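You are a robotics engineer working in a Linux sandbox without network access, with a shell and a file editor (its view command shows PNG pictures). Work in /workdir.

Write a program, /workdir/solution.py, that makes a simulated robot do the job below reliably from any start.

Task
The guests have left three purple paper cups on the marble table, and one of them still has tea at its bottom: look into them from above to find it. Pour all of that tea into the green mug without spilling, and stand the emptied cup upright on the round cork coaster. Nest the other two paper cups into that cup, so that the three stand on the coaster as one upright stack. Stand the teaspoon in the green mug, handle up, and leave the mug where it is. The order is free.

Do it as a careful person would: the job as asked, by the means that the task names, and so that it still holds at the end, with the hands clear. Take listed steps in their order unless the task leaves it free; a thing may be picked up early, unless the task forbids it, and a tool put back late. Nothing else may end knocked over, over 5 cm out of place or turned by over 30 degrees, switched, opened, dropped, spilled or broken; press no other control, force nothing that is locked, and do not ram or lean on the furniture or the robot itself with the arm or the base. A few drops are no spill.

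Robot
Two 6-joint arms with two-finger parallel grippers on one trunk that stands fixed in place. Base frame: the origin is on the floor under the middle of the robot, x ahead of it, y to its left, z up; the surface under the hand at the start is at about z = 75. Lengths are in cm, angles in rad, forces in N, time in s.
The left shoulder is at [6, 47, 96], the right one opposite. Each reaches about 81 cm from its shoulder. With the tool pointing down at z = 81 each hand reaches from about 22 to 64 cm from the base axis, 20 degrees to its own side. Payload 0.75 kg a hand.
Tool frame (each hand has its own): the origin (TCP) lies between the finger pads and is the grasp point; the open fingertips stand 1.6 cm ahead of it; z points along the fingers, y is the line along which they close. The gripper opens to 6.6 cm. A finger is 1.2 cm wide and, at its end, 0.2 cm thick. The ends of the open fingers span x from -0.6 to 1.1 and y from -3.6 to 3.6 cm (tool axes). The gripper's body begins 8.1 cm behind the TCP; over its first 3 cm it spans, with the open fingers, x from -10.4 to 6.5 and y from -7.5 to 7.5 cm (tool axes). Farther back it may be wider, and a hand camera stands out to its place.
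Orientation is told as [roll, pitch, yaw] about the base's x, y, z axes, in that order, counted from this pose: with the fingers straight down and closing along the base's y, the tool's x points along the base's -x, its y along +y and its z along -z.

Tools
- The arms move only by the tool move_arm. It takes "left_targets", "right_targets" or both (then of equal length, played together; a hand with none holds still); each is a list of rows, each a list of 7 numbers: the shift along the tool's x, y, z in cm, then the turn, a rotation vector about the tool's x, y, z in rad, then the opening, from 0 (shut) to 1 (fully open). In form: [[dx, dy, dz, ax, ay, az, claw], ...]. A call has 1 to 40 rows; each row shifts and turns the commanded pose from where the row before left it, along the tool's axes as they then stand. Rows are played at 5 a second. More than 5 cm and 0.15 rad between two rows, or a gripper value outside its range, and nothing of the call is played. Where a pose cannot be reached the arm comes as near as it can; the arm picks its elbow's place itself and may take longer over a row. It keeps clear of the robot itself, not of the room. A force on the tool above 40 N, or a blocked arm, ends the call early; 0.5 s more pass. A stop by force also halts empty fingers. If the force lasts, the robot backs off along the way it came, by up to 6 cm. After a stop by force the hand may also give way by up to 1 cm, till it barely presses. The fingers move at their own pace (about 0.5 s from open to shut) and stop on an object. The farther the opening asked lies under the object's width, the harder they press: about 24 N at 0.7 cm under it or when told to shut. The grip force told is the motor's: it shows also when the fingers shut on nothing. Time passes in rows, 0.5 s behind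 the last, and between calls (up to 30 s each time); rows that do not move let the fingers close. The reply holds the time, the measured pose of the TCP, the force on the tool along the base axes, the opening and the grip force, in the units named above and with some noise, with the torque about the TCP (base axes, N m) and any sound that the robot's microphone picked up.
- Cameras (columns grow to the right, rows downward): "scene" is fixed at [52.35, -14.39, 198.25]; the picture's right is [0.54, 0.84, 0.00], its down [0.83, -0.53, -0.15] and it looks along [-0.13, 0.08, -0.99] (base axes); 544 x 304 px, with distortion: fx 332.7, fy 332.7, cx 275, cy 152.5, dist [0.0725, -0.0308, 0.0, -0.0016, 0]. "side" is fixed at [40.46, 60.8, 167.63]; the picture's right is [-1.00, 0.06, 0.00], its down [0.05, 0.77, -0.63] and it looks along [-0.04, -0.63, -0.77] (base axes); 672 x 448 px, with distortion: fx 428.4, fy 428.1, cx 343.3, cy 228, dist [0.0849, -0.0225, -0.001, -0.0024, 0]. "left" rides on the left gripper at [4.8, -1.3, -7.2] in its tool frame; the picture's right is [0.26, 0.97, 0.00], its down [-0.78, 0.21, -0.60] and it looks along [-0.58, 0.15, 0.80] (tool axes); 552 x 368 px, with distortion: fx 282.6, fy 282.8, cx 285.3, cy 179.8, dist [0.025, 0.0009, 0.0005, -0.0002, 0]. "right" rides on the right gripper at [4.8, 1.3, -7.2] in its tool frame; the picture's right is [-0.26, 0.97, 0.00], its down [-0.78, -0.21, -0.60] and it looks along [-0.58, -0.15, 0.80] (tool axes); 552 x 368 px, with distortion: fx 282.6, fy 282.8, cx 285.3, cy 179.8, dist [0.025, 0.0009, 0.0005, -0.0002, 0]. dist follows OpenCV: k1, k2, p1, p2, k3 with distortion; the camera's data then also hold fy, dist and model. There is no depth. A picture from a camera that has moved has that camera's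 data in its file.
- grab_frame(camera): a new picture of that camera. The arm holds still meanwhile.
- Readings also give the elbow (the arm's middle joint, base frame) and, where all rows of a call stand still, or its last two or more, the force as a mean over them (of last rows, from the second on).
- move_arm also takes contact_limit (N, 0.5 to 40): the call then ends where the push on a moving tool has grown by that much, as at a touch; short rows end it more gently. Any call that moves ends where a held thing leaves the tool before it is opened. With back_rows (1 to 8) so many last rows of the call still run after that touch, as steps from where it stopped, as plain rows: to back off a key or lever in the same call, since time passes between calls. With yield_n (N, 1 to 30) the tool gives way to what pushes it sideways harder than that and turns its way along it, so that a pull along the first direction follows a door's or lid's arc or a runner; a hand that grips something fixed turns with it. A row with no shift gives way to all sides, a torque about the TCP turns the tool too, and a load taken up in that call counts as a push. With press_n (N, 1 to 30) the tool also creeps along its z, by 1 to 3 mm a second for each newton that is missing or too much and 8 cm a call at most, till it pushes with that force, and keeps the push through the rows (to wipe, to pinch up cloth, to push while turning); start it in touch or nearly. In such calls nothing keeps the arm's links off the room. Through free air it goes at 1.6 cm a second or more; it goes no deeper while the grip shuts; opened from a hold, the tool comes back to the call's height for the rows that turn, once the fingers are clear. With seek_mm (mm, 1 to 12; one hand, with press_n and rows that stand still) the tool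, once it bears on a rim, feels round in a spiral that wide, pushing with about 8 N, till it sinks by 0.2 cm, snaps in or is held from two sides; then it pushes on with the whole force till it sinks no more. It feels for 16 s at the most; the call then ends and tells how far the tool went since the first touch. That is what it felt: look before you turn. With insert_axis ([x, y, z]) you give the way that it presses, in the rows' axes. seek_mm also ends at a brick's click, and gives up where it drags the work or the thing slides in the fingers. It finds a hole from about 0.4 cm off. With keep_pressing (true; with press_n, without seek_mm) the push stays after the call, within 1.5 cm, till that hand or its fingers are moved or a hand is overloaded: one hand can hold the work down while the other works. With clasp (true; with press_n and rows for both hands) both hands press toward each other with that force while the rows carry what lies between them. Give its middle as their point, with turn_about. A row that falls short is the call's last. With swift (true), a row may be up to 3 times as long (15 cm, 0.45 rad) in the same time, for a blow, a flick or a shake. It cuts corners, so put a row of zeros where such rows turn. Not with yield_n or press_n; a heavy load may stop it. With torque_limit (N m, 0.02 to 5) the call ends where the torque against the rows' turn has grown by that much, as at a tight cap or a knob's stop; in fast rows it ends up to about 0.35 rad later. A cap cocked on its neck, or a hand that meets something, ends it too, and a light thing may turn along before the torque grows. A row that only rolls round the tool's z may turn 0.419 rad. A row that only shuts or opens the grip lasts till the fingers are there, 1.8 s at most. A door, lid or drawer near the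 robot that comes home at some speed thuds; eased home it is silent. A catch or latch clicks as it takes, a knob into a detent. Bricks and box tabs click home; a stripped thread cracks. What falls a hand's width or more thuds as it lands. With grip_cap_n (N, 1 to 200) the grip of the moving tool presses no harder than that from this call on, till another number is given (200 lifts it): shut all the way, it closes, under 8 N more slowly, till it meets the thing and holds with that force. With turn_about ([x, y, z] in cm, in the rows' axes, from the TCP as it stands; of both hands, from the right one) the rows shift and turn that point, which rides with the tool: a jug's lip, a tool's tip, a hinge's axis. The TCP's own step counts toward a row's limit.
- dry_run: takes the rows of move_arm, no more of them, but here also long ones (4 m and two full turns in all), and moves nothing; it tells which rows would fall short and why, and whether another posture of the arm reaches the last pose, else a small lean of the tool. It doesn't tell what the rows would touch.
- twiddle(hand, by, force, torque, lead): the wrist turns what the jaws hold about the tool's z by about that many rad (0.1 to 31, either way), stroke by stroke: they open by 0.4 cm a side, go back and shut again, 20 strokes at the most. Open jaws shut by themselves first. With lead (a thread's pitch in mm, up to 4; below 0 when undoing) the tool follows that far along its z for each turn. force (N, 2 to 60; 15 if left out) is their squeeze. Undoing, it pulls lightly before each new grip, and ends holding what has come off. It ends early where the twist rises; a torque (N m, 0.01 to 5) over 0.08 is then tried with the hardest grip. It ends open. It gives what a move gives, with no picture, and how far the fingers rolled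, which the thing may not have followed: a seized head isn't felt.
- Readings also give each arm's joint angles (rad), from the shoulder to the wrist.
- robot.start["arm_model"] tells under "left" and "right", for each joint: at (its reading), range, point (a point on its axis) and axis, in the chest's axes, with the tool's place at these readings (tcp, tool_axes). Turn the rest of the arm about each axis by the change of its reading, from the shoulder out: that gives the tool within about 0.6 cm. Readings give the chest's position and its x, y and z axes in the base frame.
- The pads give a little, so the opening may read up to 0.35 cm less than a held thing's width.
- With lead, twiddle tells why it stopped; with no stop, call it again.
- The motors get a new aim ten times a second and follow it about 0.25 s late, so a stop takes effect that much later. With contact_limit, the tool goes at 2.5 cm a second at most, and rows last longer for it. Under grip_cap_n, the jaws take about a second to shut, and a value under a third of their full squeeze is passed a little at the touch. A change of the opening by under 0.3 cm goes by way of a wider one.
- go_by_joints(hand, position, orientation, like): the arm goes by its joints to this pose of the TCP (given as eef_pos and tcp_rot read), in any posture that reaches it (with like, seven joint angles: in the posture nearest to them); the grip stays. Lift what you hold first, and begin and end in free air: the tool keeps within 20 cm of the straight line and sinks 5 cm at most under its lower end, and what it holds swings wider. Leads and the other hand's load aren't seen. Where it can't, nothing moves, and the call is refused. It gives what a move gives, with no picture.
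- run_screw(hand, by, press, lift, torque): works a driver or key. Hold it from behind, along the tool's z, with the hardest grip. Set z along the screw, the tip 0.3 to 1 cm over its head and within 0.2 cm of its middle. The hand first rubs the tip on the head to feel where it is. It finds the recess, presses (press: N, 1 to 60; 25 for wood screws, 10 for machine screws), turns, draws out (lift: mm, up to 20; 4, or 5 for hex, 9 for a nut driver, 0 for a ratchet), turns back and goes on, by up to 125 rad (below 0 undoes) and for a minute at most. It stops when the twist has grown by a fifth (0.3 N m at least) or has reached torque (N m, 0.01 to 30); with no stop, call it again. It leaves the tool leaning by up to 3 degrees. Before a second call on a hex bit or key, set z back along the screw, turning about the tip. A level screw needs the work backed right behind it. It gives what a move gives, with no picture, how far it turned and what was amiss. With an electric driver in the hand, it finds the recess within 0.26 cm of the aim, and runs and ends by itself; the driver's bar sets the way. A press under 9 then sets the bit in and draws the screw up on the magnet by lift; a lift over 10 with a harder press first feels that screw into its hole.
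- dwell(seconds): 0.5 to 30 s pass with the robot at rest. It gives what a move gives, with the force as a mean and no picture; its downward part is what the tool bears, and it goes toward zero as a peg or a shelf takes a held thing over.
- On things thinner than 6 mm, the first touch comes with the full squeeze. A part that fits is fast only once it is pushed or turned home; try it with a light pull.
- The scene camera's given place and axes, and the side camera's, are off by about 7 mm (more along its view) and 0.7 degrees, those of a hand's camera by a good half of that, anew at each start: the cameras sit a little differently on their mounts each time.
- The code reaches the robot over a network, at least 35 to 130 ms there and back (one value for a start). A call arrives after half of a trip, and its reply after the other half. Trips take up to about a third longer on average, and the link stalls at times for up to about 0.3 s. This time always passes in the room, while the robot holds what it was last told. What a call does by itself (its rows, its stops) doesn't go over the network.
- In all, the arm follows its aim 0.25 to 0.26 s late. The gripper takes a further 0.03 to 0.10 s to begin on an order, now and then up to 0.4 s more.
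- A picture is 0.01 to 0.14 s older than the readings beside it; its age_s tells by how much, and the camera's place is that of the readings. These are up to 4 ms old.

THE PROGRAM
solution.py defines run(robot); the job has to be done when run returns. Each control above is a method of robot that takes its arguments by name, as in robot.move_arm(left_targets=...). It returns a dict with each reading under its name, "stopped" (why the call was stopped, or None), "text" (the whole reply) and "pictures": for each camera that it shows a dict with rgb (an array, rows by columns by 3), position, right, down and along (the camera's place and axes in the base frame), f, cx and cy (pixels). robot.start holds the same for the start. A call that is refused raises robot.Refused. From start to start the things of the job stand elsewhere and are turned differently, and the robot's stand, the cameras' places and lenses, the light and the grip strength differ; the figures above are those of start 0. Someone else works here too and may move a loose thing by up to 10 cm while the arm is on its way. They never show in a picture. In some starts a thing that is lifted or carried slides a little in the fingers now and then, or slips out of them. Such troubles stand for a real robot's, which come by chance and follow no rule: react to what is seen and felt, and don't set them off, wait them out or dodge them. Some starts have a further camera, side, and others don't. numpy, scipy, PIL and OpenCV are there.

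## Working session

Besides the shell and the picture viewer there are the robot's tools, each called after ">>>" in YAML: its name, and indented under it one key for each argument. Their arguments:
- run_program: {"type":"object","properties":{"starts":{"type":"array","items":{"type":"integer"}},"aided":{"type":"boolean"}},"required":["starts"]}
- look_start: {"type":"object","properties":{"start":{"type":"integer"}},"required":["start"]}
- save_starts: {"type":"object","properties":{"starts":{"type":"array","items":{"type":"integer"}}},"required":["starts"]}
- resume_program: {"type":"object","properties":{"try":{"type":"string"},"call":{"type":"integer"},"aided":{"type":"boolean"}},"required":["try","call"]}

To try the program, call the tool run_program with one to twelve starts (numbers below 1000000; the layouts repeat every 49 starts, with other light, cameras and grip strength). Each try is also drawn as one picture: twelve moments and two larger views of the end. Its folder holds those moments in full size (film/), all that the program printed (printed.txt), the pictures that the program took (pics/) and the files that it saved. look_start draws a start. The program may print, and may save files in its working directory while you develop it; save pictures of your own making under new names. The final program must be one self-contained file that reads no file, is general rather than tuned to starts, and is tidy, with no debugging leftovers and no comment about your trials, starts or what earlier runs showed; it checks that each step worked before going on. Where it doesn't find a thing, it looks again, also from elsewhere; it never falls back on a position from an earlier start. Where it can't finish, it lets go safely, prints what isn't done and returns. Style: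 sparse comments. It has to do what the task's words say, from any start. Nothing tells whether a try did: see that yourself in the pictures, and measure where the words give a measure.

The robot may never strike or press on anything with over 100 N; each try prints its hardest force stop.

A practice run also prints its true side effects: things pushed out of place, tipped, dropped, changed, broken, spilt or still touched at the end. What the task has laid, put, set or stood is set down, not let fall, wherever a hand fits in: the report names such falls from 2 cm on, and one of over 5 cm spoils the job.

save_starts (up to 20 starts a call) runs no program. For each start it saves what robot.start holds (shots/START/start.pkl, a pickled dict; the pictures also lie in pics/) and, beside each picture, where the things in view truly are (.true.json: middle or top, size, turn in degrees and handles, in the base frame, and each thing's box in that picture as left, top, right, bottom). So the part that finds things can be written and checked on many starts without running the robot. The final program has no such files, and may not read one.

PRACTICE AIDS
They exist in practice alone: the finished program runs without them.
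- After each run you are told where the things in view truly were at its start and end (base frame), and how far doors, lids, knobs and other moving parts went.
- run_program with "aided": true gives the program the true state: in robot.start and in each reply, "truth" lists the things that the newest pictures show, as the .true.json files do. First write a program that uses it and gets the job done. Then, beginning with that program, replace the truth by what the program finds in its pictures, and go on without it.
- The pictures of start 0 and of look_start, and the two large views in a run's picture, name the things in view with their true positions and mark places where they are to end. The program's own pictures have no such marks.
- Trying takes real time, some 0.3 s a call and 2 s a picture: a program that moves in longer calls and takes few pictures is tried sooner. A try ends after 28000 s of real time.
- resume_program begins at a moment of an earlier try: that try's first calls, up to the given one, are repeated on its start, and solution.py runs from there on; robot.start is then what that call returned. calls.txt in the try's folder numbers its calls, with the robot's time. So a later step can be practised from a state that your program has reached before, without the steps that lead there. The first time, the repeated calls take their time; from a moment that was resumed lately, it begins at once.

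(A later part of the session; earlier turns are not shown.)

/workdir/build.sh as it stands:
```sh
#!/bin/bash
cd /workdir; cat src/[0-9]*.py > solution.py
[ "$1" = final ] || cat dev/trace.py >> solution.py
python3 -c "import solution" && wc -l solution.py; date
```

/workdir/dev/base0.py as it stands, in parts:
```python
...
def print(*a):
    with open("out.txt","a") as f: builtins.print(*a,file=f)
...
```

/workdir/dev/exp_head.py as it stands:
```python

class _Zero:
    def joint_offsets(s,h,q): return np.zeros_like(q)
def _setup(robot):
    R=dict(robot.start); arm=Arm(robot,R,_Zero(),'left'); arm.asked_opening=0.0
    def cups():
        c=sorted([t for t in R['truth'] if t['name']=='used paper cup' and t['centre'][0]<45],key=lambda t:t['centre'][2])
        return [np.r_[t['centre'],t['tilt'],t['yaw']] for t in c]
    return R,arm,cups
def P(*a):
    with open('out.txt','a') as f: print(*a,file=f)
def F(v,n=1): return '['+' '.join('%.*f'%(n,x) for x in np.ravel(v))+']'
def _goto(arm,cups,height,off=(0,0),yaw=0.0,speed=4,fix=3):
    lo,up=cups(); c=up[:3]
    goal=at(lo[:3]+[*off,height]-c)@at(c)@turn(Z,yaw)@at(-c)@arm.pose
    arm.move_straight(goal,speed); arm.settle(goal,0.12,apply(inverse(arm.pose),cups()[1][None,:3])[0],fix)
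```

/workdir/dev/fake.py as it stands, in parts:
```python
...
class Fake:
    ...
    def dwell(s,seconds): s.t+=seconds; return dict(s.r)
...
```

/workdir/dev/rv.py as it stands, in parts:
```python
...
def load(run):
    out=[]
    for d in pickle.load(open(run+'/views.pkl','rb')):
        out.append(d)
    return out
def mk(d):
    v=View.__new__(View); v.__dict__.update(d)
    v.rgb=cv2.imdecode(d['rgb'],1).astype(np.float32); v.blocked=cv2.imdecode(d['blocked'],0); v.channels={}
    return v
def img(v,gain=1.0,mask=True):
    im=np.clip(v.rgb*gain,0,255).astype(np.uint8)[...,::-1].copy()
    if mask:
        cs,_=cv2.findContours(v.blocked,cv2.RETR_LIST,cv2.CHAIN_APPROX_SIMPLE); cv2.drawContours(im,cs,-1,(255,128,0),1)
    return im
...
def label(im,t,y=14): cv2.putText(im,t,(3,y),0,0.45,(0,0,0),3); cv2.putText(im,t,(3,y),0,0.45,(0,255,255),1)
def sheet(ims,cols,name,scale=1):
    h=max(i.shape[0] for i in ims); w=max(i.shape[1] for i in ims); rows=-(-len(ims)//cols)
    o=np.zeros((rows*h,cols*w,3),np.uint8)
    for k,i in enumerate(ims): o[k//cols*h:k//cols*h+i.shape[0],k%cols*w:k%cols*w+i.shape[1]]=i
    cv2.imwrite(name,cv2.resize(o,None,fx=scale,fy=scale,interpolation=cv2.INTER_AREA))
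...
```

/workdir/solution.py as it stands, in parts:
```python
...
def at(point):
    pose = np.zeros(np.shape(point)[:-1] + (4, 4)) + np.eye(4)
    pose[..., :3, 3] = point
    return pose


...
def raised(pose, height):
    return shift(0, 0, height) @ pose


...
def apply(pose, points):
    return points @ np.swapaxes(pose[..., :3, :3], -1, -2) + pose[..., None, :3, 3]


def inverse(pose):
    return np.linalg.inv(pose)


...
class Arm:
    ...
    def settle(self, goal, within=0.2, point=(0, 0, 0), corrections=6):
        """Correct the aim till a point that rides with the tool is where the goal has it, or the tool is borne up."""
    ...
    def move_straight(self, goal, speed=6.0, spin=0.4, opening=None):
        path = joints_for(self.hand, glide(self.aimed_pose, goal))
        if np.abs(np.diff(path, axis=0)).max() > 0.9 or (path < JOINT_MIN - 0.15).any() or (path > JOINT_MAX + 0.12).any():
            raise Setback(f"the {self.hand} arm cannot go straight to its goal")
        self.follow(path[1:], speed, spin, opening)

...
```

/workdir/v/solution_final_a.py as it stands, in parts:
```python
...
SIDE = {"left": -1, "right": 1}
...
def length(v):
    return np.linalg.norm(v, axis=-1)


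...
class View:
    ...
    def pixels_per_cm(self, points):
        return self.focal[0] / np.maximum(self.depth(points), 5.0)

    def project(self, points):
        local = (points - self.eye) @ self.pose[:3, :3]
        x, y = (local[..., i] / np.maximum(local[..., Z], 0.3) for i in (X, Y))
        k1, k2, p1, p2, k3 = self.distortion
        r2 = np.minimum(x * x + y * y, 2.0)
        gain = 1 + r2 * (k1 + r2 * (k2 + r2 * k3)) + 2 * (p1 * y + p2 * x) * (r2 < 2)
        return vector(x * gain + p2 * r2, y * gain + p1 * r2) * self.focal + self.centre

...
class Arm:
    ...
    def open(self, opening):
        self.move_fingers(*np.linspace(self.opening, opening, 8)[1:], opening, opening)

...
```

View /workdir/v/a.png

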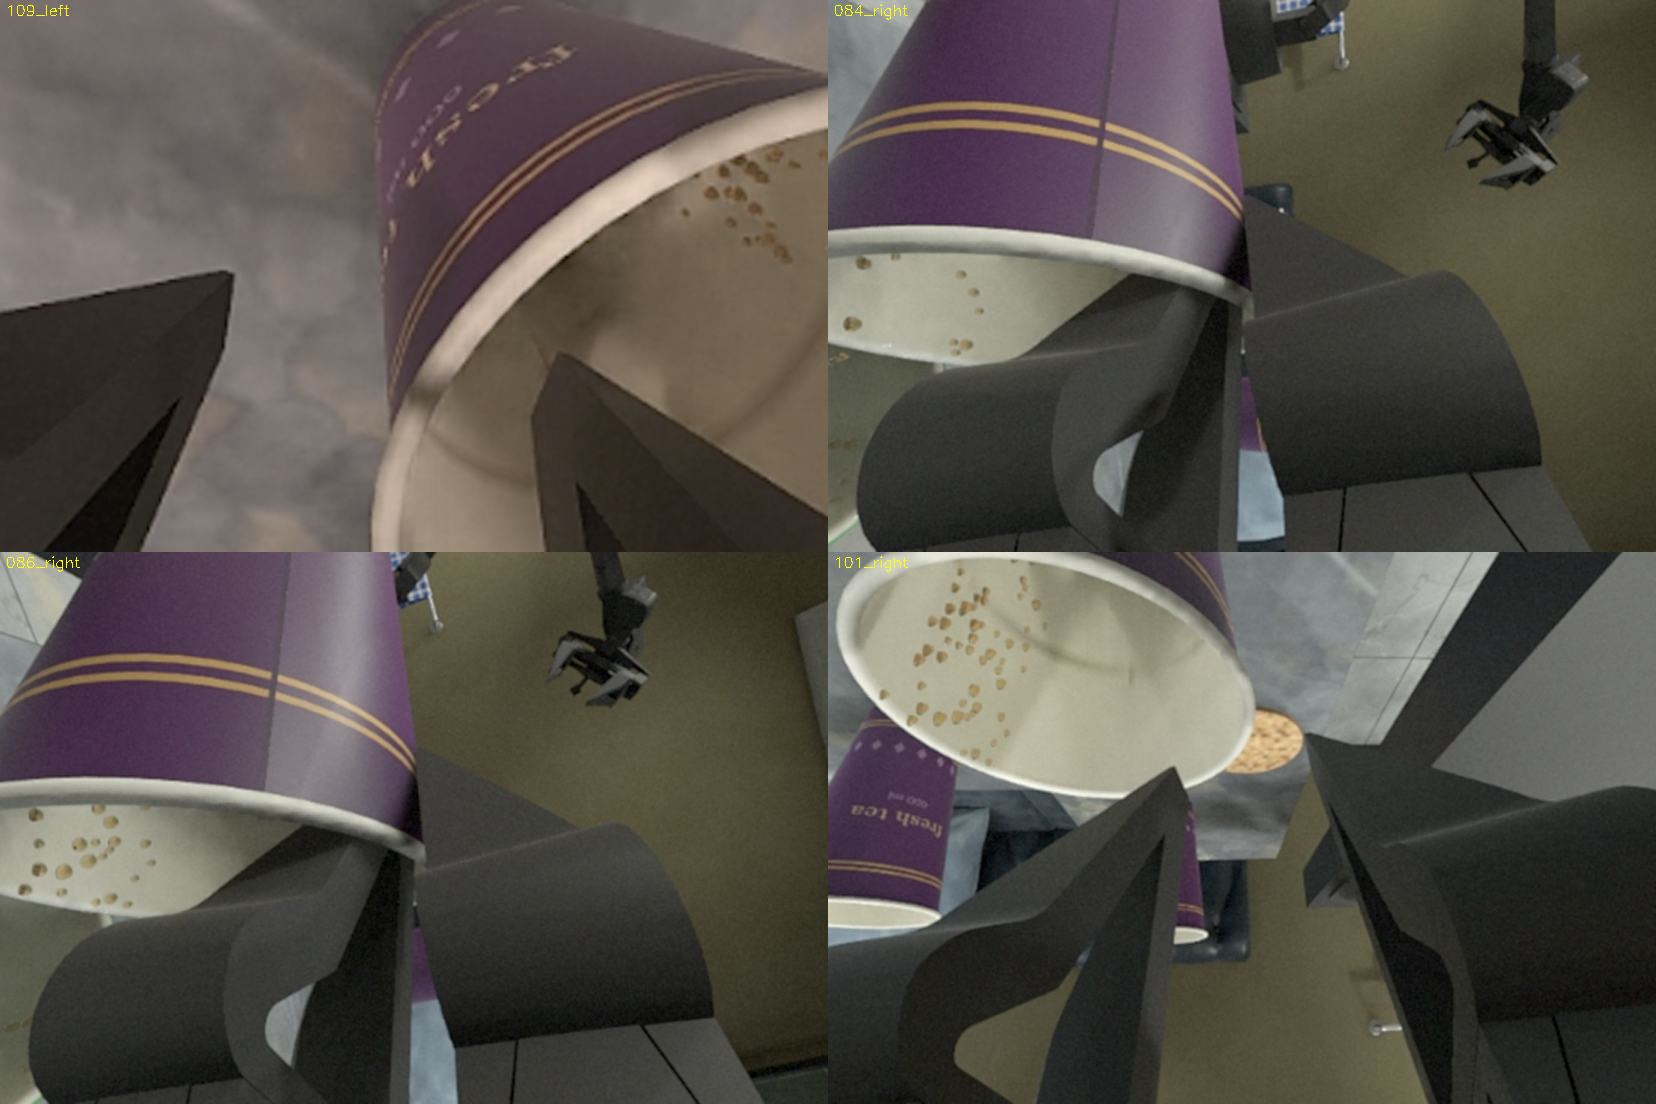

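```bash
cd /workdir && cat > dev/t_drops.py <<'E'
import sys; sys.path.insert(0,'dev')
from rv import *
ims=[]
for run,tag in [('010_start17','kick'),('015_start59','kick'),('016_start115','kick'),('012_start19','kick'),('016_start102','kick'),('012_start50','kick'),('015_start106','kick'),('016_start104','kick'),('015_start62','no'),('015_start65','no'),('016_start107','no'),('016_start113','no')]:
    V=[d for d in load('runs/'+run) if 'check_pour' in d['why'] and 'look_at' in d['why']]
    d=V[-1]; view=mk(d); foot=min([f for k,f,b in d['things'] if k=='cup'],key=lambda f:length((f-view.eye)[:2]))
    c=view.project(foot+[0,0,15.3]); r=int(5.2*view.pixels_per_cm(foot+[0,0,15.3]))
    im=cv2.resize(cv2.getRectSubPix(img(view,1.3,False),(2*r,2*r),tuple(map(float,c))),(400,400),interpolation=cv2.INTER_CUBIC); label(im,run+' '+tag); ims.append(im)
sheet(ims,4,'v/a.png')
E
./build.sh >/dev/null; python3 dev/t_drops.py
```

```text
(no output)
```

View /workdir/v/a.png

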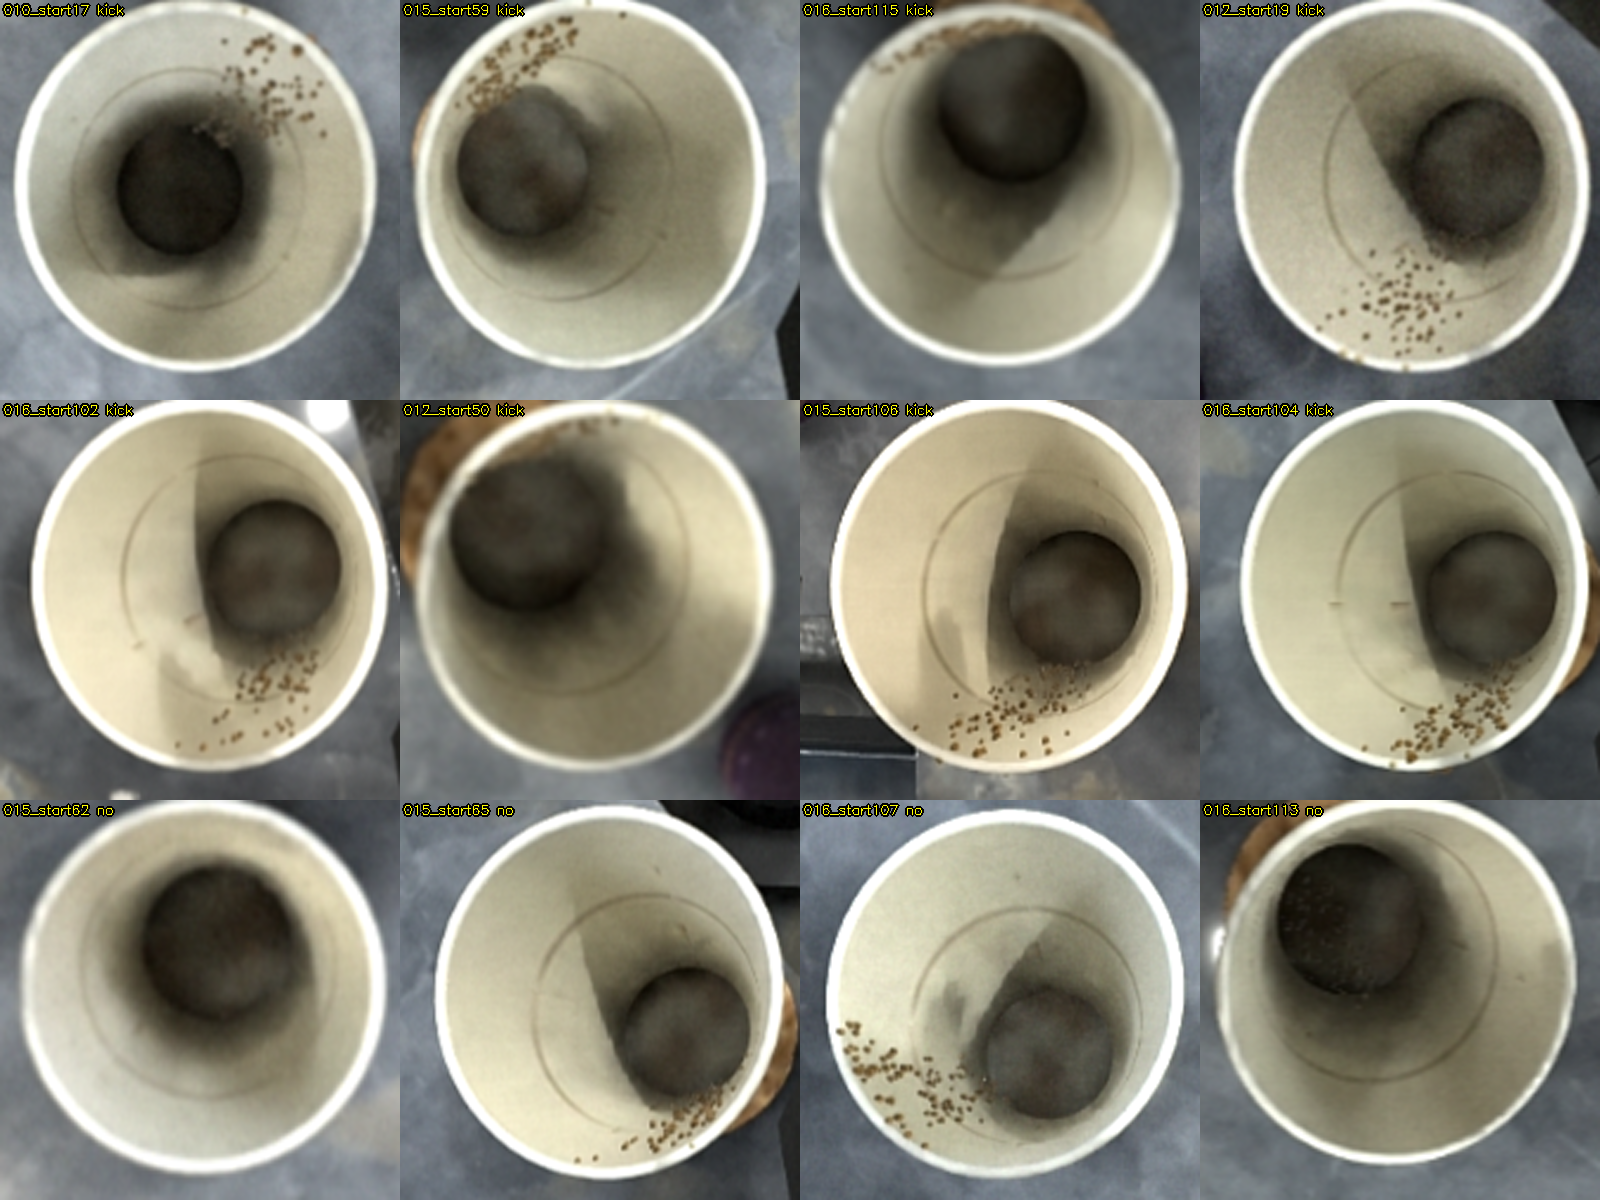

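```bash
cd /workdir && cat > dev/t_drops2.py <<'E'
import sys; sys.path.insert(0,'dev')
from rv import *
ims=[]
for run in ['016_start113','015_start62']:
    V=load('runs/'+run); i0=max(i for i,d in enumerate(V) if 'pour' in d['why']); i1=max(i for i,d in enumerate(V) if 'check_pour' in d['why'])
    L=pickle.load(open('runs/'+run+'/log.pkl','rb'))
    S=[d for d in V[i0:i1+1] if d['camera'] in SIDE and ('see_cup' in d['why'] or 'set_down' in d['why'] or 'pick' in d['why'])]
    print(run,[(d['n'],L[d['n']][2]['time']) for d in S])
    for d in S[:10]:
        im=cv2.resize(img(mk(d),1.2,False),(400,267)); label(im,'%s %d t%.0f'%(run,d['n'],L[d['n']][2]['time'])); ims.append(im)
sheet(ims,4,'v/a.png')
E
python3 dev/t_drops2.py; grep -n "> pour" -A60 runs/016_start113/out.txt | grep -v settle | cut -c1-170 | head -50
```

```text
19: 38    86   > pour
20- 38    86    > pick cup 
21- 38    86     plan ('left', 'lean -0.00')
23- 41    92     sight left cup True [40.5 13.4 75.0] err [0.13 -0.51] sur 1.4 seen 0.66 sup 0.98 
25- 43    95     sight left cup True [40.5 13.4 75.0] err [0.13 -0.52] sur 0.2 seen 0.42 sup 1.00 
27- 47   101     in hand: pinch [-4.27 -0.25 13.74] turned [-0.2 -0.2 0.8] tilt 0.3 true 0 err [0.04 -0.56 0.12] open 0.15 31.6
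28- 47   101    > bring 
29- 48   101     sight scene cup True [62.2 27.9 75.0] err [0.36 -0.71] sur 0.2 seen 1.00 sup 1.00 
30- 48   101     sight scene cup True [43.3 53.5 75.0] err [0.56 -0.46] sur 0.3 seen 1.00 sup 0.99 
31- 48   101     sight scene mug True [30.7 -11.4 75.0] err [-0.07 -0.29] sur 1.5 seen 1.00 sup 0.92 
32- 48   101     sight scene coaster True [41.2 37.9 75.0] err [0.36 -0.48] sur 0.5 seen 0.91 sup 1.00 
33- 50   108     in hand: pinch [-4.24 -0.25 13.94] turned [-0.0 -0.3 -0.0] tilt 49.9 true 50 err [-0.15 -0.52 -0.09] open 0.15 32.2
34- 51   108     sight left mug None [30.7 -11.4 75.0] err [-0.07 -0.29]  
35- 52   108     sight scene mug None [30.7 -11.4 75.0] err [-0.07 -0.29]  
36- 53   108     sight right mug True [30.7 -11.4 75.0] err [-0.08 -0.29] sur 0.6 seen 1.00 sup 1.00 
38- 56   110    in hand: pinch [-4.17 -0.25 13.75] turned [-0.4 -0.3 0.3] tilt 49.7 true 51 err [-0.21 -0.42 0.04] open 0.15 32.1
40- 59   115    in hand: pinch [-4.20 -0.25 13.79] turned [-0.1 -0.1 0.1] tilt 58.0 true 59 err [-0.28 -0.37 0.02] open 0.15 32.3
41- 60   115    sight left mug None [30.7 -11.4 75.0] err [-0.08 -0.29]  
42- 61   115    sight scene mug None [30.7 -11.4 75.0] err [-0.08 -0.29]  
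43- 62   115    sight right mug True [30.7 -11.4 75.0] err [-0.09 -0.29] sur 0.8 seen 0.81 sup 0.99 
45- 64   120    in hand: pinch [-4.17 -0.25 13.75] turned [-0.2 -0.2 -1.0] tilt 65.6 true 66 err [-0.32 -0.34 -0.04] open 0.15 31.7
47- 67   125    in hand: pinch [-4.18 -0.25 13.77] turned [-0.1 -0.0 0.7] tilt 73.1 true 74 err [-0.29 -0.39 -0.02] open 0.13 31.8
49- 70   131    in hand: pinch [-4.21 -0.25 13.76] turned [-0.2 0.1 -0.1] tilt 80.0 true 81 err [-0.27 -0.42 -0.04] open 0.1 32.1
51- 72   136    in hand: pinch [-4.17 -0.25 13.72] turned [-0.2 -0.0 0.1] tilt 87.9 true 89 err [-0.25 -0.29 -0.04] open 0.1 32.0
53- 74   139    in hand: pinch [-4.21 -0.25 13.78] turned [0.3 -0.0 1.0] tilt 101.1 true 102 err [-0.18 -0.35 -0.10] open 0.1 31.8
54- 76   148   > stand_on_coaster
55- 76   148    > bring 
56- 77   148     sight scene cup True [62.1 27.9 75.0] err [0.34 -0.69] sur 0.3 seen 1.00 sup 1.00 
57- 77   148     sight scene cup True [43.3 53.5 75.0] err [0.55 -0.45] sur 0.2 seen 1.00 sup 0.99 
58- 77   148     sight scene mug None [30.7 -11.4 75.0] err [-0.09 -0.29]  
59- 78   148     sight left mug None [30.7 -11.4 75.0] err [-0.09 -0.29]  
60- 79   148     sight right mug True [30.7 -11.4 75.0] err [-0.10 -0.29] sur 0.3 seen 1.00 sup 1.00 
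61- 79   148     sight scene coaster True [41.2 37.9 75.0]  sur 0.4 seen 1.00 sup 1.00 
62- 81   156     in hand: pinch [-4.25 -0.25 13.81] turned [0.2 -0.3 -0.6] tilt 0.8 true 1 err [0.32 -0.61 0.09] open 0.1 31.9
63- 82   156     sight left coaster True [41.2 37.9 75.0] err [0.36 -0.48] sur 0.4 seen 0.31 sup 1.00 
64- 82   156    > set_down 
66- 85   159     in hand: pinch [-4.25 -0.25 13.73] turned [-0.2 0.2 -0.9] tilt 0.3 true 1 err [0.29 -0.58 0.11] open 0.1 31.8
68- 86   161     > release 
70- 89   167     sight left cup True [41.3 38.0 75.6] err [0.45 -0.55] sur 0.4 seen 0.62 sup 0.97 ([75.6, 91.1], 0)
71- 91   170    sight scene mug False [30.7 -11.4 75.0] err [-0.10 -0.28]  
72- 92   170   > check_pour
73- 92   170    > check_mug
74- 94   174     sight right mug True [30.7 -11.3 75.0] err [-0.10 -0.25] sur 1.8 seen 1.00 sup 1.00 
75- 95   179     inspect mug tea True spoon False foot [30.7 -11.3 75.0] ('true', '[39.6 -31.6 75.7]', -69.0, 0, [75.0, 76.4])
76- 97   182    sight left cup True [41.3 38.0 75.6] err [0.43 -0.51] sur 0.6 seen 1.00 sup 0.98 ([75.6, 91.1], 0)
77- 98   184    inspect cup tea False spoon False foot [41.3 38.0 75.6] 
78- 98   184   > nest_one
79- 98   184    > pick cup Traceback (most recent call last):
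  File "/workdir/dev/t_drops2.py", line 8, in <module>
    print(run,[(d['n'],L[d['n']][2]['time']) for d in S])
                       ~~~~~~~~~~~~^^^^^^^^
KeyError: 'time'
```

View /workdir/v/a.png

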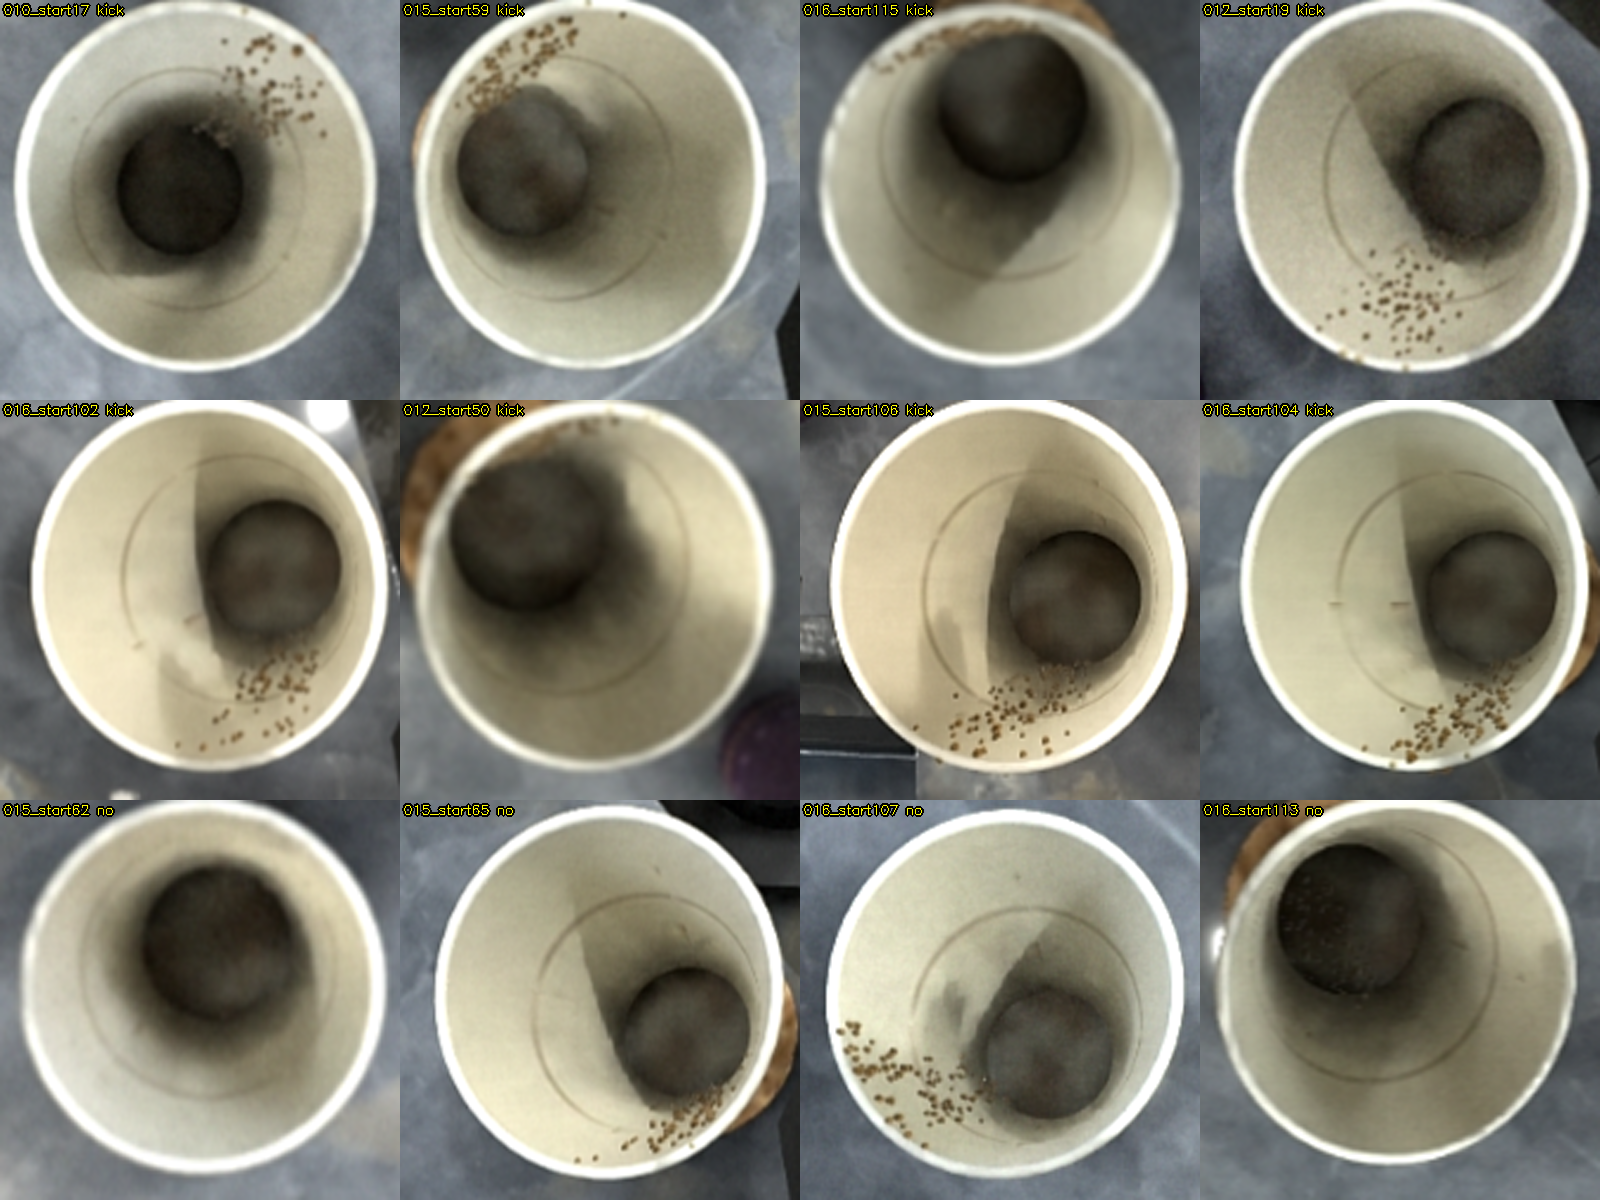

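```bash
cd /workdir && sed -i "s/L\[d\['n'\]\]\[2\]\['time'\]/max(x[2].get('time',0) for x in L[:d['n']+1])/g" dev/t_drops2.py && rm v/a.png && python3 dev/t_drops2.py
```

```text
016_start113 [(74, 139.2), (81, 155.7), (85, 158.9), (89, 166.8)]
015_start62 [(77, 136.7), (85, 151.0), (93, 160.0), (98, 169.5), (103, 181.3), (106, 184.9), (110, 190.8), (113, 194.2), (117, 197.4), (121, 204.9)]
```

View /workdir/v/a.png

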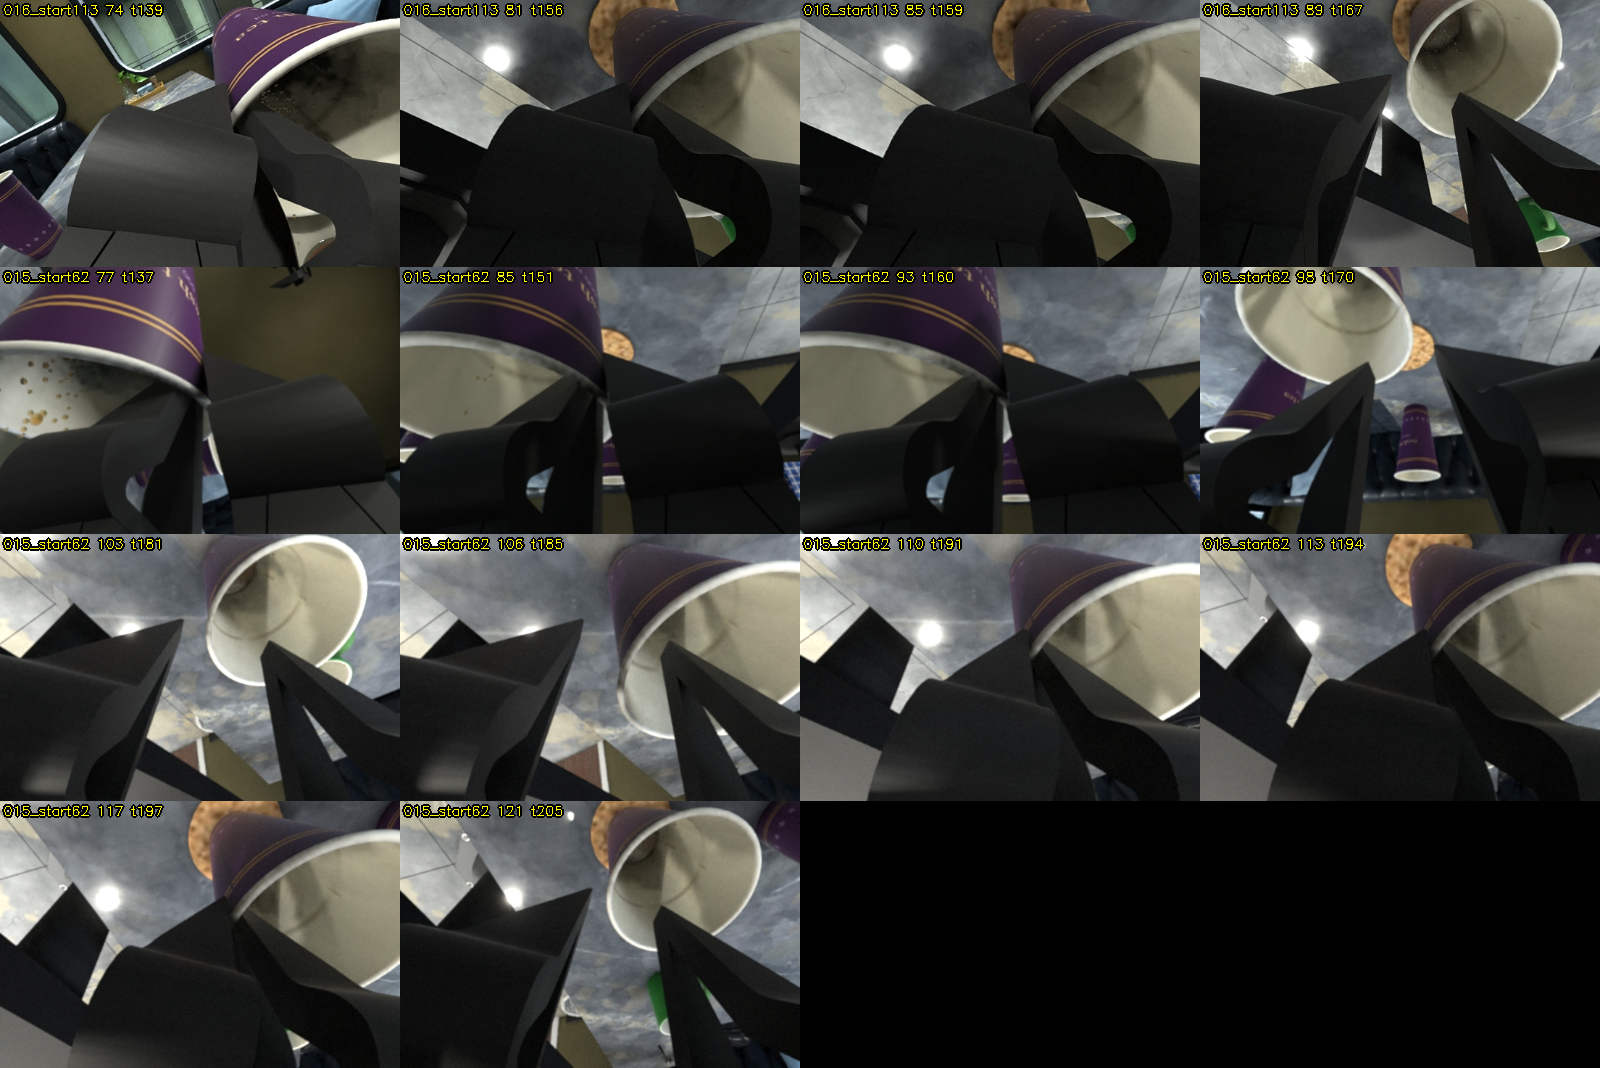

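```bash
cd /workdir && cat > dev/exp2.py <<'E'
def run(robot):
    R,arm,cups=_setup(robot)
    base=arm.pose; lo,up=cups(); c=up[:3]; pt=apply(inverse(base),c[None])[0]
    base=at(np.r_[(lo-up)[:2],83.3-up[2]])@base
    old=lo
    robot.grab_frame(camera='left')
    for h,r in ((10.5,0.7),(9.0,0.6),(8.0,0.5),(7.2,0.4),(6.4,0.3)):
        for a in np.arange(0,6.28,0.785):
            g=at([r*np.cos(a),r*np.sin(a),h])@base
            arm.move_straight(g,2); arm.settle(g,0.1,pt,2); lo,up=cups()
            P('h %.1f a %3.0f off %s tilt %d'%(up[2]-83.3,np.degrees(a),F((up-old)[:2]),up[3]),F(lo-old) if np.abs(lo-old).max()>0.05 else '')
            base=at(np.r_[(lo-old)[:2],0])@base; old=lo
    arm.move_straight(raised(base,20),4); robot.grab_frame(camera='left'); robot.dwell(seconds=20); robot.grab_frame(camera='left')
E
cat src/[1-5]*.py dev/exp_head.py dev/exp2.py > solution.py
```

```text
(no output)
```

>>> resume_program:
  try: "017_start165"
  call: 133
  aided: true

```text
start 165: the program ran to its end; ended at 416 s after 114 calls; force stops 0; side effects: cup right is still touched; picture: runs/028_start165/film.png
truly, at the start (base frame, cm): used paper cup middle [32.6, 12.2, 82.7], turned 159.0 degrees; mug middle [36.5, -12.6, 79.7], turned 127.0 degrees; coaster top [29.0, 25.5, 75.6], turned -90.0 degrees; used paper cup middle [56.3, 23.9, 82.7], turned 52.0 degrees; used paper cup middle [37.8, 38.9, 82.7], turned 140.0 degrees; cup far top [56.3, 23.9, 75.9], turned 52.0 degrees; teaspoon middle [29.6, -43.2, 75.7], turned -57.0 degrees; mug green top [37.6, -14.0, 75.7], turned 127.0 degrees; coaster middle [29.0, 25.5, 75.3], turned -90.0 degrees
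truly, at the end (base frame, cm): used paper cup middle [30.2, 25.6, 83.3], turned 144.0 degrees; mug middle [36.5, -12.6, 79.7], turned 127.0 degrees; coaster top [29.0, 25.5, 75.6], turned -90.0 degrees; used paper cup middle [56.3, 23.9, 82.7], turned 52.0 degrees; cup near top [30.2, 25.6, 76.5], turned 144.0 degrees; used paper cup middle [30.3, 25.7, 103.4], turned 126.0 degrees; cup far top [56.3, 23.9, 75.9], turned 52.0 degrees; teaspoon middle [29.6, -43.2, 75.7], turned -57.0 degrees; mug green top [37.6, -14.0, 75.7], turned 127.0 degrees; coaster middle [29.0, 25.5, 75.3], turned -90.0 degrees
```

```bash
cd /workdir && cat runs/028_start165/out.txt; ls runs/028_start165/pics
```

```text
h 10.5 a   0 off [0.9 0.0] tilt 1 [1.0 0.0 0.0 0.0 322.0]
h 10.5 a  45 off [0.7 0.5] tilt 0 [0.0 0.0 0.0 0.0 -2.0]
h 10.5 a  90 off [0.1 0.7] tilt 0 
h 10.5 a 135 off [-0.4 0.5] tilt 1 
h 10.4 a 180 off [-0.7 0.0] tilt 0 
h 10.4 a 225 off [-0.5 -0.5] tilt 0 
h 10.3 a 270 off [0.0 -0.7] tilt 0 
h 10.5 a 315 off [0.6 -0.5] tilt 1 
h 8.8 a   0 off [0.6 0.1] tilt 0 [0.1 0.0 0.0 0.0 1.0]
h 9.1 a  45 off [0.4 0.5] tilt 0 [0.0 0.1 0.0 0.0 -2.0]
h 8.9 a  90 off [0.2 0.7] tilt 0 [0.0 0.1 0.1 0.0 0.0]
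h 9.0 a 135 off [-0.4 0.5] tilt 0 [-0.1 -0.1 -0.1 0.0 0.0]
h 9.0 a 180 off [-0.5 0.0] tilt 0 
h 9.0 a 225 off [-0.3 -0.5] tilt 0 
h 8.8 a 270 off [0.1 -0.5] tilt 0 
h 8.9 a 315 off [0.5 -0.3] tilt 0 
h 7.9 a   0 off [0.4 0.1] tilt 0 
h 8.0 a  45 off [0.5 0.4] tilt 1 [0.1 0.0 0.0 0.0 0.0]
h 8.1 a  90 off [0.0 0.5] tilt 0 [0.0 0.1 0.0 0.0 -1.0]
h 7.9 a 135 off [-0.3 0.3] tilt 0 
h 8.1 a 180 off [-0.5 -0.1] tilt 0 
h 7.8 a 225 off [-0.5 -0.3] tilt 0 
h 7.9 a 270 off [0.1 -0.5] tilt 0 
h 7.9 a 315 off [0.4 -0.3] tilt 0 
h 7.1 a   0 off [0.4 0.0] tilt 0 [0.0 0.0 0.0 0.0 -2.0]
h 7.1 a  45 off [0.4 0.4] tilt 0 
h 7.3 a  90 off [0.0 0.3] tilt 1 
h 7.2 a 135 off [-0.2 0.2] tilt 0 
h 7.2 a 180 off [-0.4 0.1] tilt 0 
h 7.2 a 225 off [-0.2 -0.3] tilt 0 
h 7.0 a 270 off [0.1 -0.3] tilt 0 
h 7.2 a 315 off [0.4 -0.3] tilt 1 [0.1 0.0 0.0 0.0 0.0]
h 6.2 a   0 off [0.4 0.1] tilt 0 
h 6.4 a  45 off [0.2 0.3] tilt 0 
h 6.3 a  90 off [0.0 0.3] tilt 0 
h 6.4 a 135 off [-0.2 0.3] tilt 0 
h 6.4 a 180 off [-0.2 0.1] tilt 1 
h 6.3 a 225 off [-0.1 -0.2] tilt 1 
h 6.0 a 270 off [0.0 -0.4] tilt 0 
h 6.3 a 315 off [0.4 -0.2] tilt 1 [0.1 -0.1 0.0 0.0 0.0]
166_left.json
166_left.png
285_left.json
285_left.png
288_left.json
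288_left.png
```

```bash
cd /workdir && cat runs/028_start165/pics/166_left.json | head -c 600; cat > dev/exp2.py <<'E'
def run(robot):
    R,arm,cups=_setup(robot)
    base=arm.pose; lo,up=cups(); c=up[:3]; pt=apply(inverse(base),c[None])[0]
    base=at(np.r_[(lo-up)[:2],83.3-up[2]])@base
    old=lo; h=10.8
    for a in np.radians([180,270,90,0]):
        for r in np.arange(0.2,1.3,0.15):
            g=at([r*np.cos(a),r*np.sin(a),h])@base
            arm.move_straight(g,2); lo,up=cups()
            P('h %.1f a %3.0f off %s tilt %d'%(up[2]-83.3,np.degrees(a),F((up-old)[:2]),up[3]),F(lo-old) if np.abs(lo-old).max()>0.05 else '', [x for x in R['text'].split('\n') if 'sound' in x or 'heard' in x])
            base=at(np.r_[(lo-old)[:2],0])@base; old=lo
E
cat src/[1-5]*.py dev/exp_head.py dev/exp2.py > solution.py
python3 - <<'E'
import cv2,numpy as np
R='runs/028_start165/pics/'
ims=[]
for n in ['166_left','285_left','288_left']:
    im=cv2.imread(R+n+'.png')[0:150,200:425]
    im=cv2.resize(im,(540,360),interpolation=cv2.INTER_CUBIC); im=(255*(im/255.)**0.7).astype(np.uint8); cv2.putText(im,n,(5,15),0,0.5,(0,255,255),1); ims.append(im)
cv2.imwrite('v/a.png',np.hstack(ims))
E
```

```text
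{"position": [37.06, 25.17, 108.45], "right": [-0.6743, -0.7276, 0.1264], "down": [-0.5018, 0.577, 0.6444], "along": [-0.5419, 0.371, -0.7542], "f": 282.6, "cx": 285.3, "cy": 179.8, "fy": 282.8, "dist": [0.025, 0.0009, 0.0005, -0.0002, 0], "model": "radial", "age_s": 0.045}
```

>>> resume_program:
  try: "017_start165"
  call: 133
  aided: true

```text
start 165: the program ran to its end; ended at 294 s after 32 calls; force stops 0; side effects: cup right is still touched; picture: runs/029_start165/film.png
truly, at the start (base frame, cm): used paper cup middle [32.6, 12.2, 82.7], turned 159.0 degrees; mug middle [36.5, -12.6, 79.7], turned 127.0 degrees; coaster top [29.0, 25.5, 75.6], turned -90.0 degrees; used paper cup middle [56.3, 23.9, 82.7], turned 52.0 degrees; used paper cup middle [37.8, 38.9, 82.7], turned 140.0 degrees; cup far top [56.3, 23.9, 75.9], turned 52.0 degrees; teaspoon middle [29.6, -43.2, 75.7], turned -57.0 degrees; mug green top [37.6, -14.0, 75.7], turned 127.0 degrees; coaster middle [29.0, 25.5, 75.3], turned -90.0 degrees
truly, at the end (base frame, cm): used paper cup middle [29.1, 25.6, 83.4], turned -174.0 degrees; mug middle [36.5, -12.6, 79.7], turned 127.0 degrees; coaster top [29.0, 25.5, 75.6], turned -90.0 degrees; used paper cup middle [56.3, 23.9, 82.7], turned 52.0 degrees; cup near top [28.9, 25.6, 76.6], turned -174.0 degrees; used paper cup middle [30.1, 25.7, 93.5], turned 126.0 degrees; cup far top [56.3, 23.9, 75.9], turned 52.0 degrees; teaspoon middle [29.6, -43.2, 75.7], turned -57.0 degrees; mug green top [37.6, -14.0, 75.7], turned 127.0 degrees; coaster middle [29.0, 25.5, 75.3], turned -90.0 degrees
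```

```bash
cd /workdir && cat runs/029_start165/out.txt
```

```text
h 10.5 a 180 off [-0.3 0.0] tilt 0  []
h 10.4 a 180 off [-0.4 0.1] tilt 0  []
h 10.3 a 180 off [-0.5 0.1] tilt 0  []
h 10.2 a 180 off [-0.6 0.0] tilt 1  []
h 10.0 a 180 off [-0.8 0.1] tilt 1 [-0.1 0.0 0.1 1.0 0.0] []
h 9.9 a 180 off [-1.0 0.1] tilt 1 [-0.2 0.0 0.0 1.0 0.0] []
h 10.0 a 180 off [-0.9 0.1] tilt 1 [-0.1 0.0 0.1 1.0 0.0] []
h 10.0 a 180 off [-1.2 0.0] tilt 1 [-0.3 0.0 0.0 2.0 0.0] []
h 10.2 a 270 off [-0.2 -0.3] tilt 1 [0.5 -0.1 -0.1 -4.0 0.0] []
h 10.2 a 270 off [-0.2 -0.5] tilt 1 [0.1 0.1 -0.1 -1.0 0.0] []
h 10.2 a 270 off [-0.2 -0.6] tilt 1  []
h 10.2 a 270 off [-0.2 -0.6] tilt 1  []
h 10.2 a 270 off [-0.1 -0.7] tilt 1  []
h 10.3 a 270 off [-0.1 -0.8] tilt 1  []
h 10.2 a 270 off [-0.1 -0.9] tilt 1  []
h 10.2 a 270 off [-0.1 -1.1] tilt 1 [0.0 -0.2 0.1 1.0 0.0] []
h 10.0 a  90 off [-0.1 0.3] tilt 1 [0.0 0.2 -0.1 -1.0 0.0] []
h 9.9 a  90 off [-0.2 0.5] tilt 1 [0.1 0.0 0.1 0.0 0.0] []
h 9.9 a  90 off [-0.2 0.6] tilt 1 [0.0 0.0 -0.1 0.0 0.0] []
h 10.0 a  90 off [-0.2 0.7] tilt 1  []
h 10.0 a  90 off [-0.1 0.9] tilt 1 [-0.1 0.2 0.1 1.0 0.0] []
h 10.0 a  90 off [-0.1 1.0] tilt 1 [-0.1 0.2 0.1 2.0 0.0] []
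h 10.1 a  90 off [-0.1 1.1] tilt 1 [0.0 0.2 0.0 1.0 0.0] []
h 10.0 a  90 off [-0.1 1.3] tilt 1 [0.0 0.3 0.1 3.0 0.0] []
h 10.2 a   0 off [0.1 0.2] tilt 1 [0.1 -0.6 -0.2 -5.0 0.0] []
h 10.1 a   0 off [0.3 0.2] tilt 1 [0.0 -0.2 -0.1 -2.0 -2.0] []
h 10.2 a   0 off [0.4 0.1] tilt 1  []
h 10.2 a   0 off [0.5 0.0] tilt 1  []
h 10.2 a   0 off [0.5 0.1] tilt 1  []
h 10.2 a   0 off [0.7 0.1] tilt 1  []
h 10.2 a   0 off [0.9 0.2] tilt 1 [0.1 0.0 0.1 1.0 0.0] []
h 10.2 a   0 off [1.2 0.1] tilt 1 [0.2 0.0 0.0 1.0 0.0] []
```

View /workdir/v/a.png

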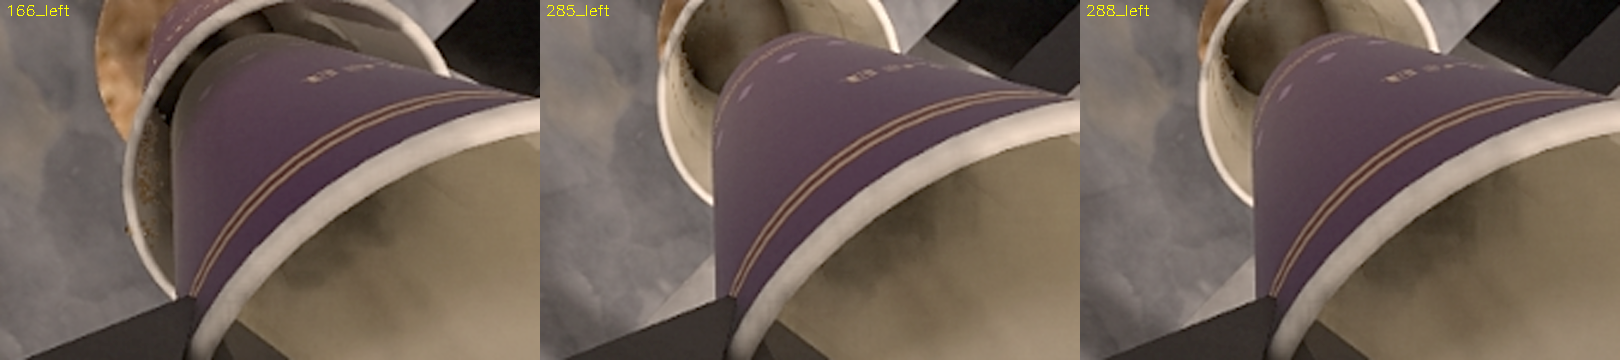

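```bash
cd /workdir && cat > dev/exp3.py <<'E'
def run(robot):
    R,arm,cups=_setup(robot)
    base=arm.pose; lo,up=cups(); c=up[:3]; pt=apply(inverse(base),c[None])[0]
    base=at(np.r_[(lo-up)[:2],83.3-up[2]])@base
    S={'old':lo}
    def go(h,r=0,a=215,v=4):
        a=np.radians(a); g=at([r*np.cos(a),r*np.sin(a),h])@base
        arm.move_straight(g,v); lo,up=cups(); old=S['old']
        P('h %.1f off %s tilt %d'%(up[2]-83.3,F((up-old)[:2]),up[3]),F(lo-old) if np.abs(lo-old).max()>0.05 else '','F',arm.upward_push); S['old']=lo
    PLAN
E
gen(){ cat src/[1-5]*.py dev/exp_head.py > solution.py; python3 -c "
import sys
open('solution.py','a').write(open('dev/exp3.py').read().replace('PLAN',sys.argv[1]))" "$1"; }; declare -f gen > dev/gen.sh
gen "go(10.8,1.2); go(10.8); go(18); robot.grab_frame(camera='left'); robot.dwell(seconds=15); robot.grab_frame(camera='left'); go(11); go(8); go(7); go(6); go(5); go(4); go(3); go(18); robot.grab_frame(camera='left')"
```

```text
(no output)
```

>>> resume_program:
  try: "017_start165"
  call: 133
  aided: true

```text
start 165: the program ran to its end; ended at 292 s after 15 calls; force stops 0; side effects: cup right is still touched; picture: runs/030_start165/film.png
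truly, at the start (base frame, cm): used paper cup middle [32.6, 12.2, 82.7], turned 159.0 degrees; mug middle [36.5, -12.6, 79.7], turned 127.0 degrees; coaster top [29.0, 25.5, 75.6], turned -90.0 degrees; used paper cup middle [56.3, 23.9, 82.7], turned 52.0 degrees; used paper cup middle [37.8, 38.9, 82.7], turned 140.0 degrees; cup far top [56.3, 23.9, 75.9], turned 52.0 degrees; teaspoon middle [29.6, -43.2, 75.7], turned -57.0 degrees; mug green top [37.6, -14.0, 75.7], turned 127.0 degrees; coaster middle [29.0, 25.5, 75.3], turned -90.0 degrees
truly, at the end (base frame, cm): used paper cup middle [28.6, 25.6, 83.3], turned -158.0 degrees; mug middle [36.5, -12.6, 79.7], turned 127.0 degrees; coaster top [29.0, 25.5, 75.6], turned -90.0 degrees; used paper cup middle [56.3, 23.9, 82.7], turned 52.0 degrees; cup near top [28.6, 25.6, 76.5], turned -158.0 degrees; used paper cup middle [29.1, 25.4, 100.4], turned 126.0 degrees; cup far top [56.3, 23.9, 75.9], turned 52.0 degrees; teaspoon middle [29.6, -43.2, 75.7], turned -57.0 degrees; mug green top [37.6, -14.0, 75.7], turned 127.0 degrees; coaster middle [29.0, 25.5, 75.3], turned -90.0 degrees
```

```bash
cd /workdir && cat > dev/last.py <<'E'
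import cv2,numpy as np,glob,os
R=sorted(glob.glob('runs/0*'))[-1]; print(R); print(open(R+'/out.txt').read())
ims=[]
for n in sorted(glob.glob(R+'/pics/*left.png')):
    im=cv2.imread(n)[0:150,200:425]
    im=cv2.resize(im,(540,360),interpolation=cv2.INTER_CUBIC); im=(255*(im/255.)**0.7).astype(np.uint8); cv2.putText(im,n,(5,15),0,0.5,(0,255,255),1); ims.append(im)
if ims: cv2.imwrite('v/a.png',np.hstack(ims))
E
python3 dev/last.py
```

```text
runs/030_start165
h 10.3 off [-1.0 -0.6] tilt 1 [-0.3 -0.1 0.1 2.0 0.0] F 3.7
h 10.2 off [0.0 0.1] tilt 1 [0.3 0.1 -0.1 -2.0 0.0] F -3.7
h 17.3 off [0.1 0.0] tilt 1  F -7.8
h 10.5 off [-0.1 0.1] tilt 1  F 6.1
h 7.5 off [-0.1 0.1] tilt 1 [-0.2 0.3 0.0 0.0 13.0] F 5.2
h 6.5 off [0.1 -0.2] tilt 1  F 6.0
h 5.6 off [0.2 -0.2] tilt 1  F 5.7
h 4.6 off [0.2 -0.2] tilt 1 [0.1 0.0 0.0 0.0 0.0] F 5.2
h 3.6 off [0.0 -0.3] tilt 1 [-0.1 -0.1 0.0 0.0 0.0] F 6.4
h 2.6 off [0.1 -0.2] tilt 1 [0.1 0.0 0.1 1.0 0.0] F 6.0
h 17.1 off [0.3 -0.3] tilt 1 [-0.2 -0.1 -0.1 -1.0 1.0] F -7.9
```

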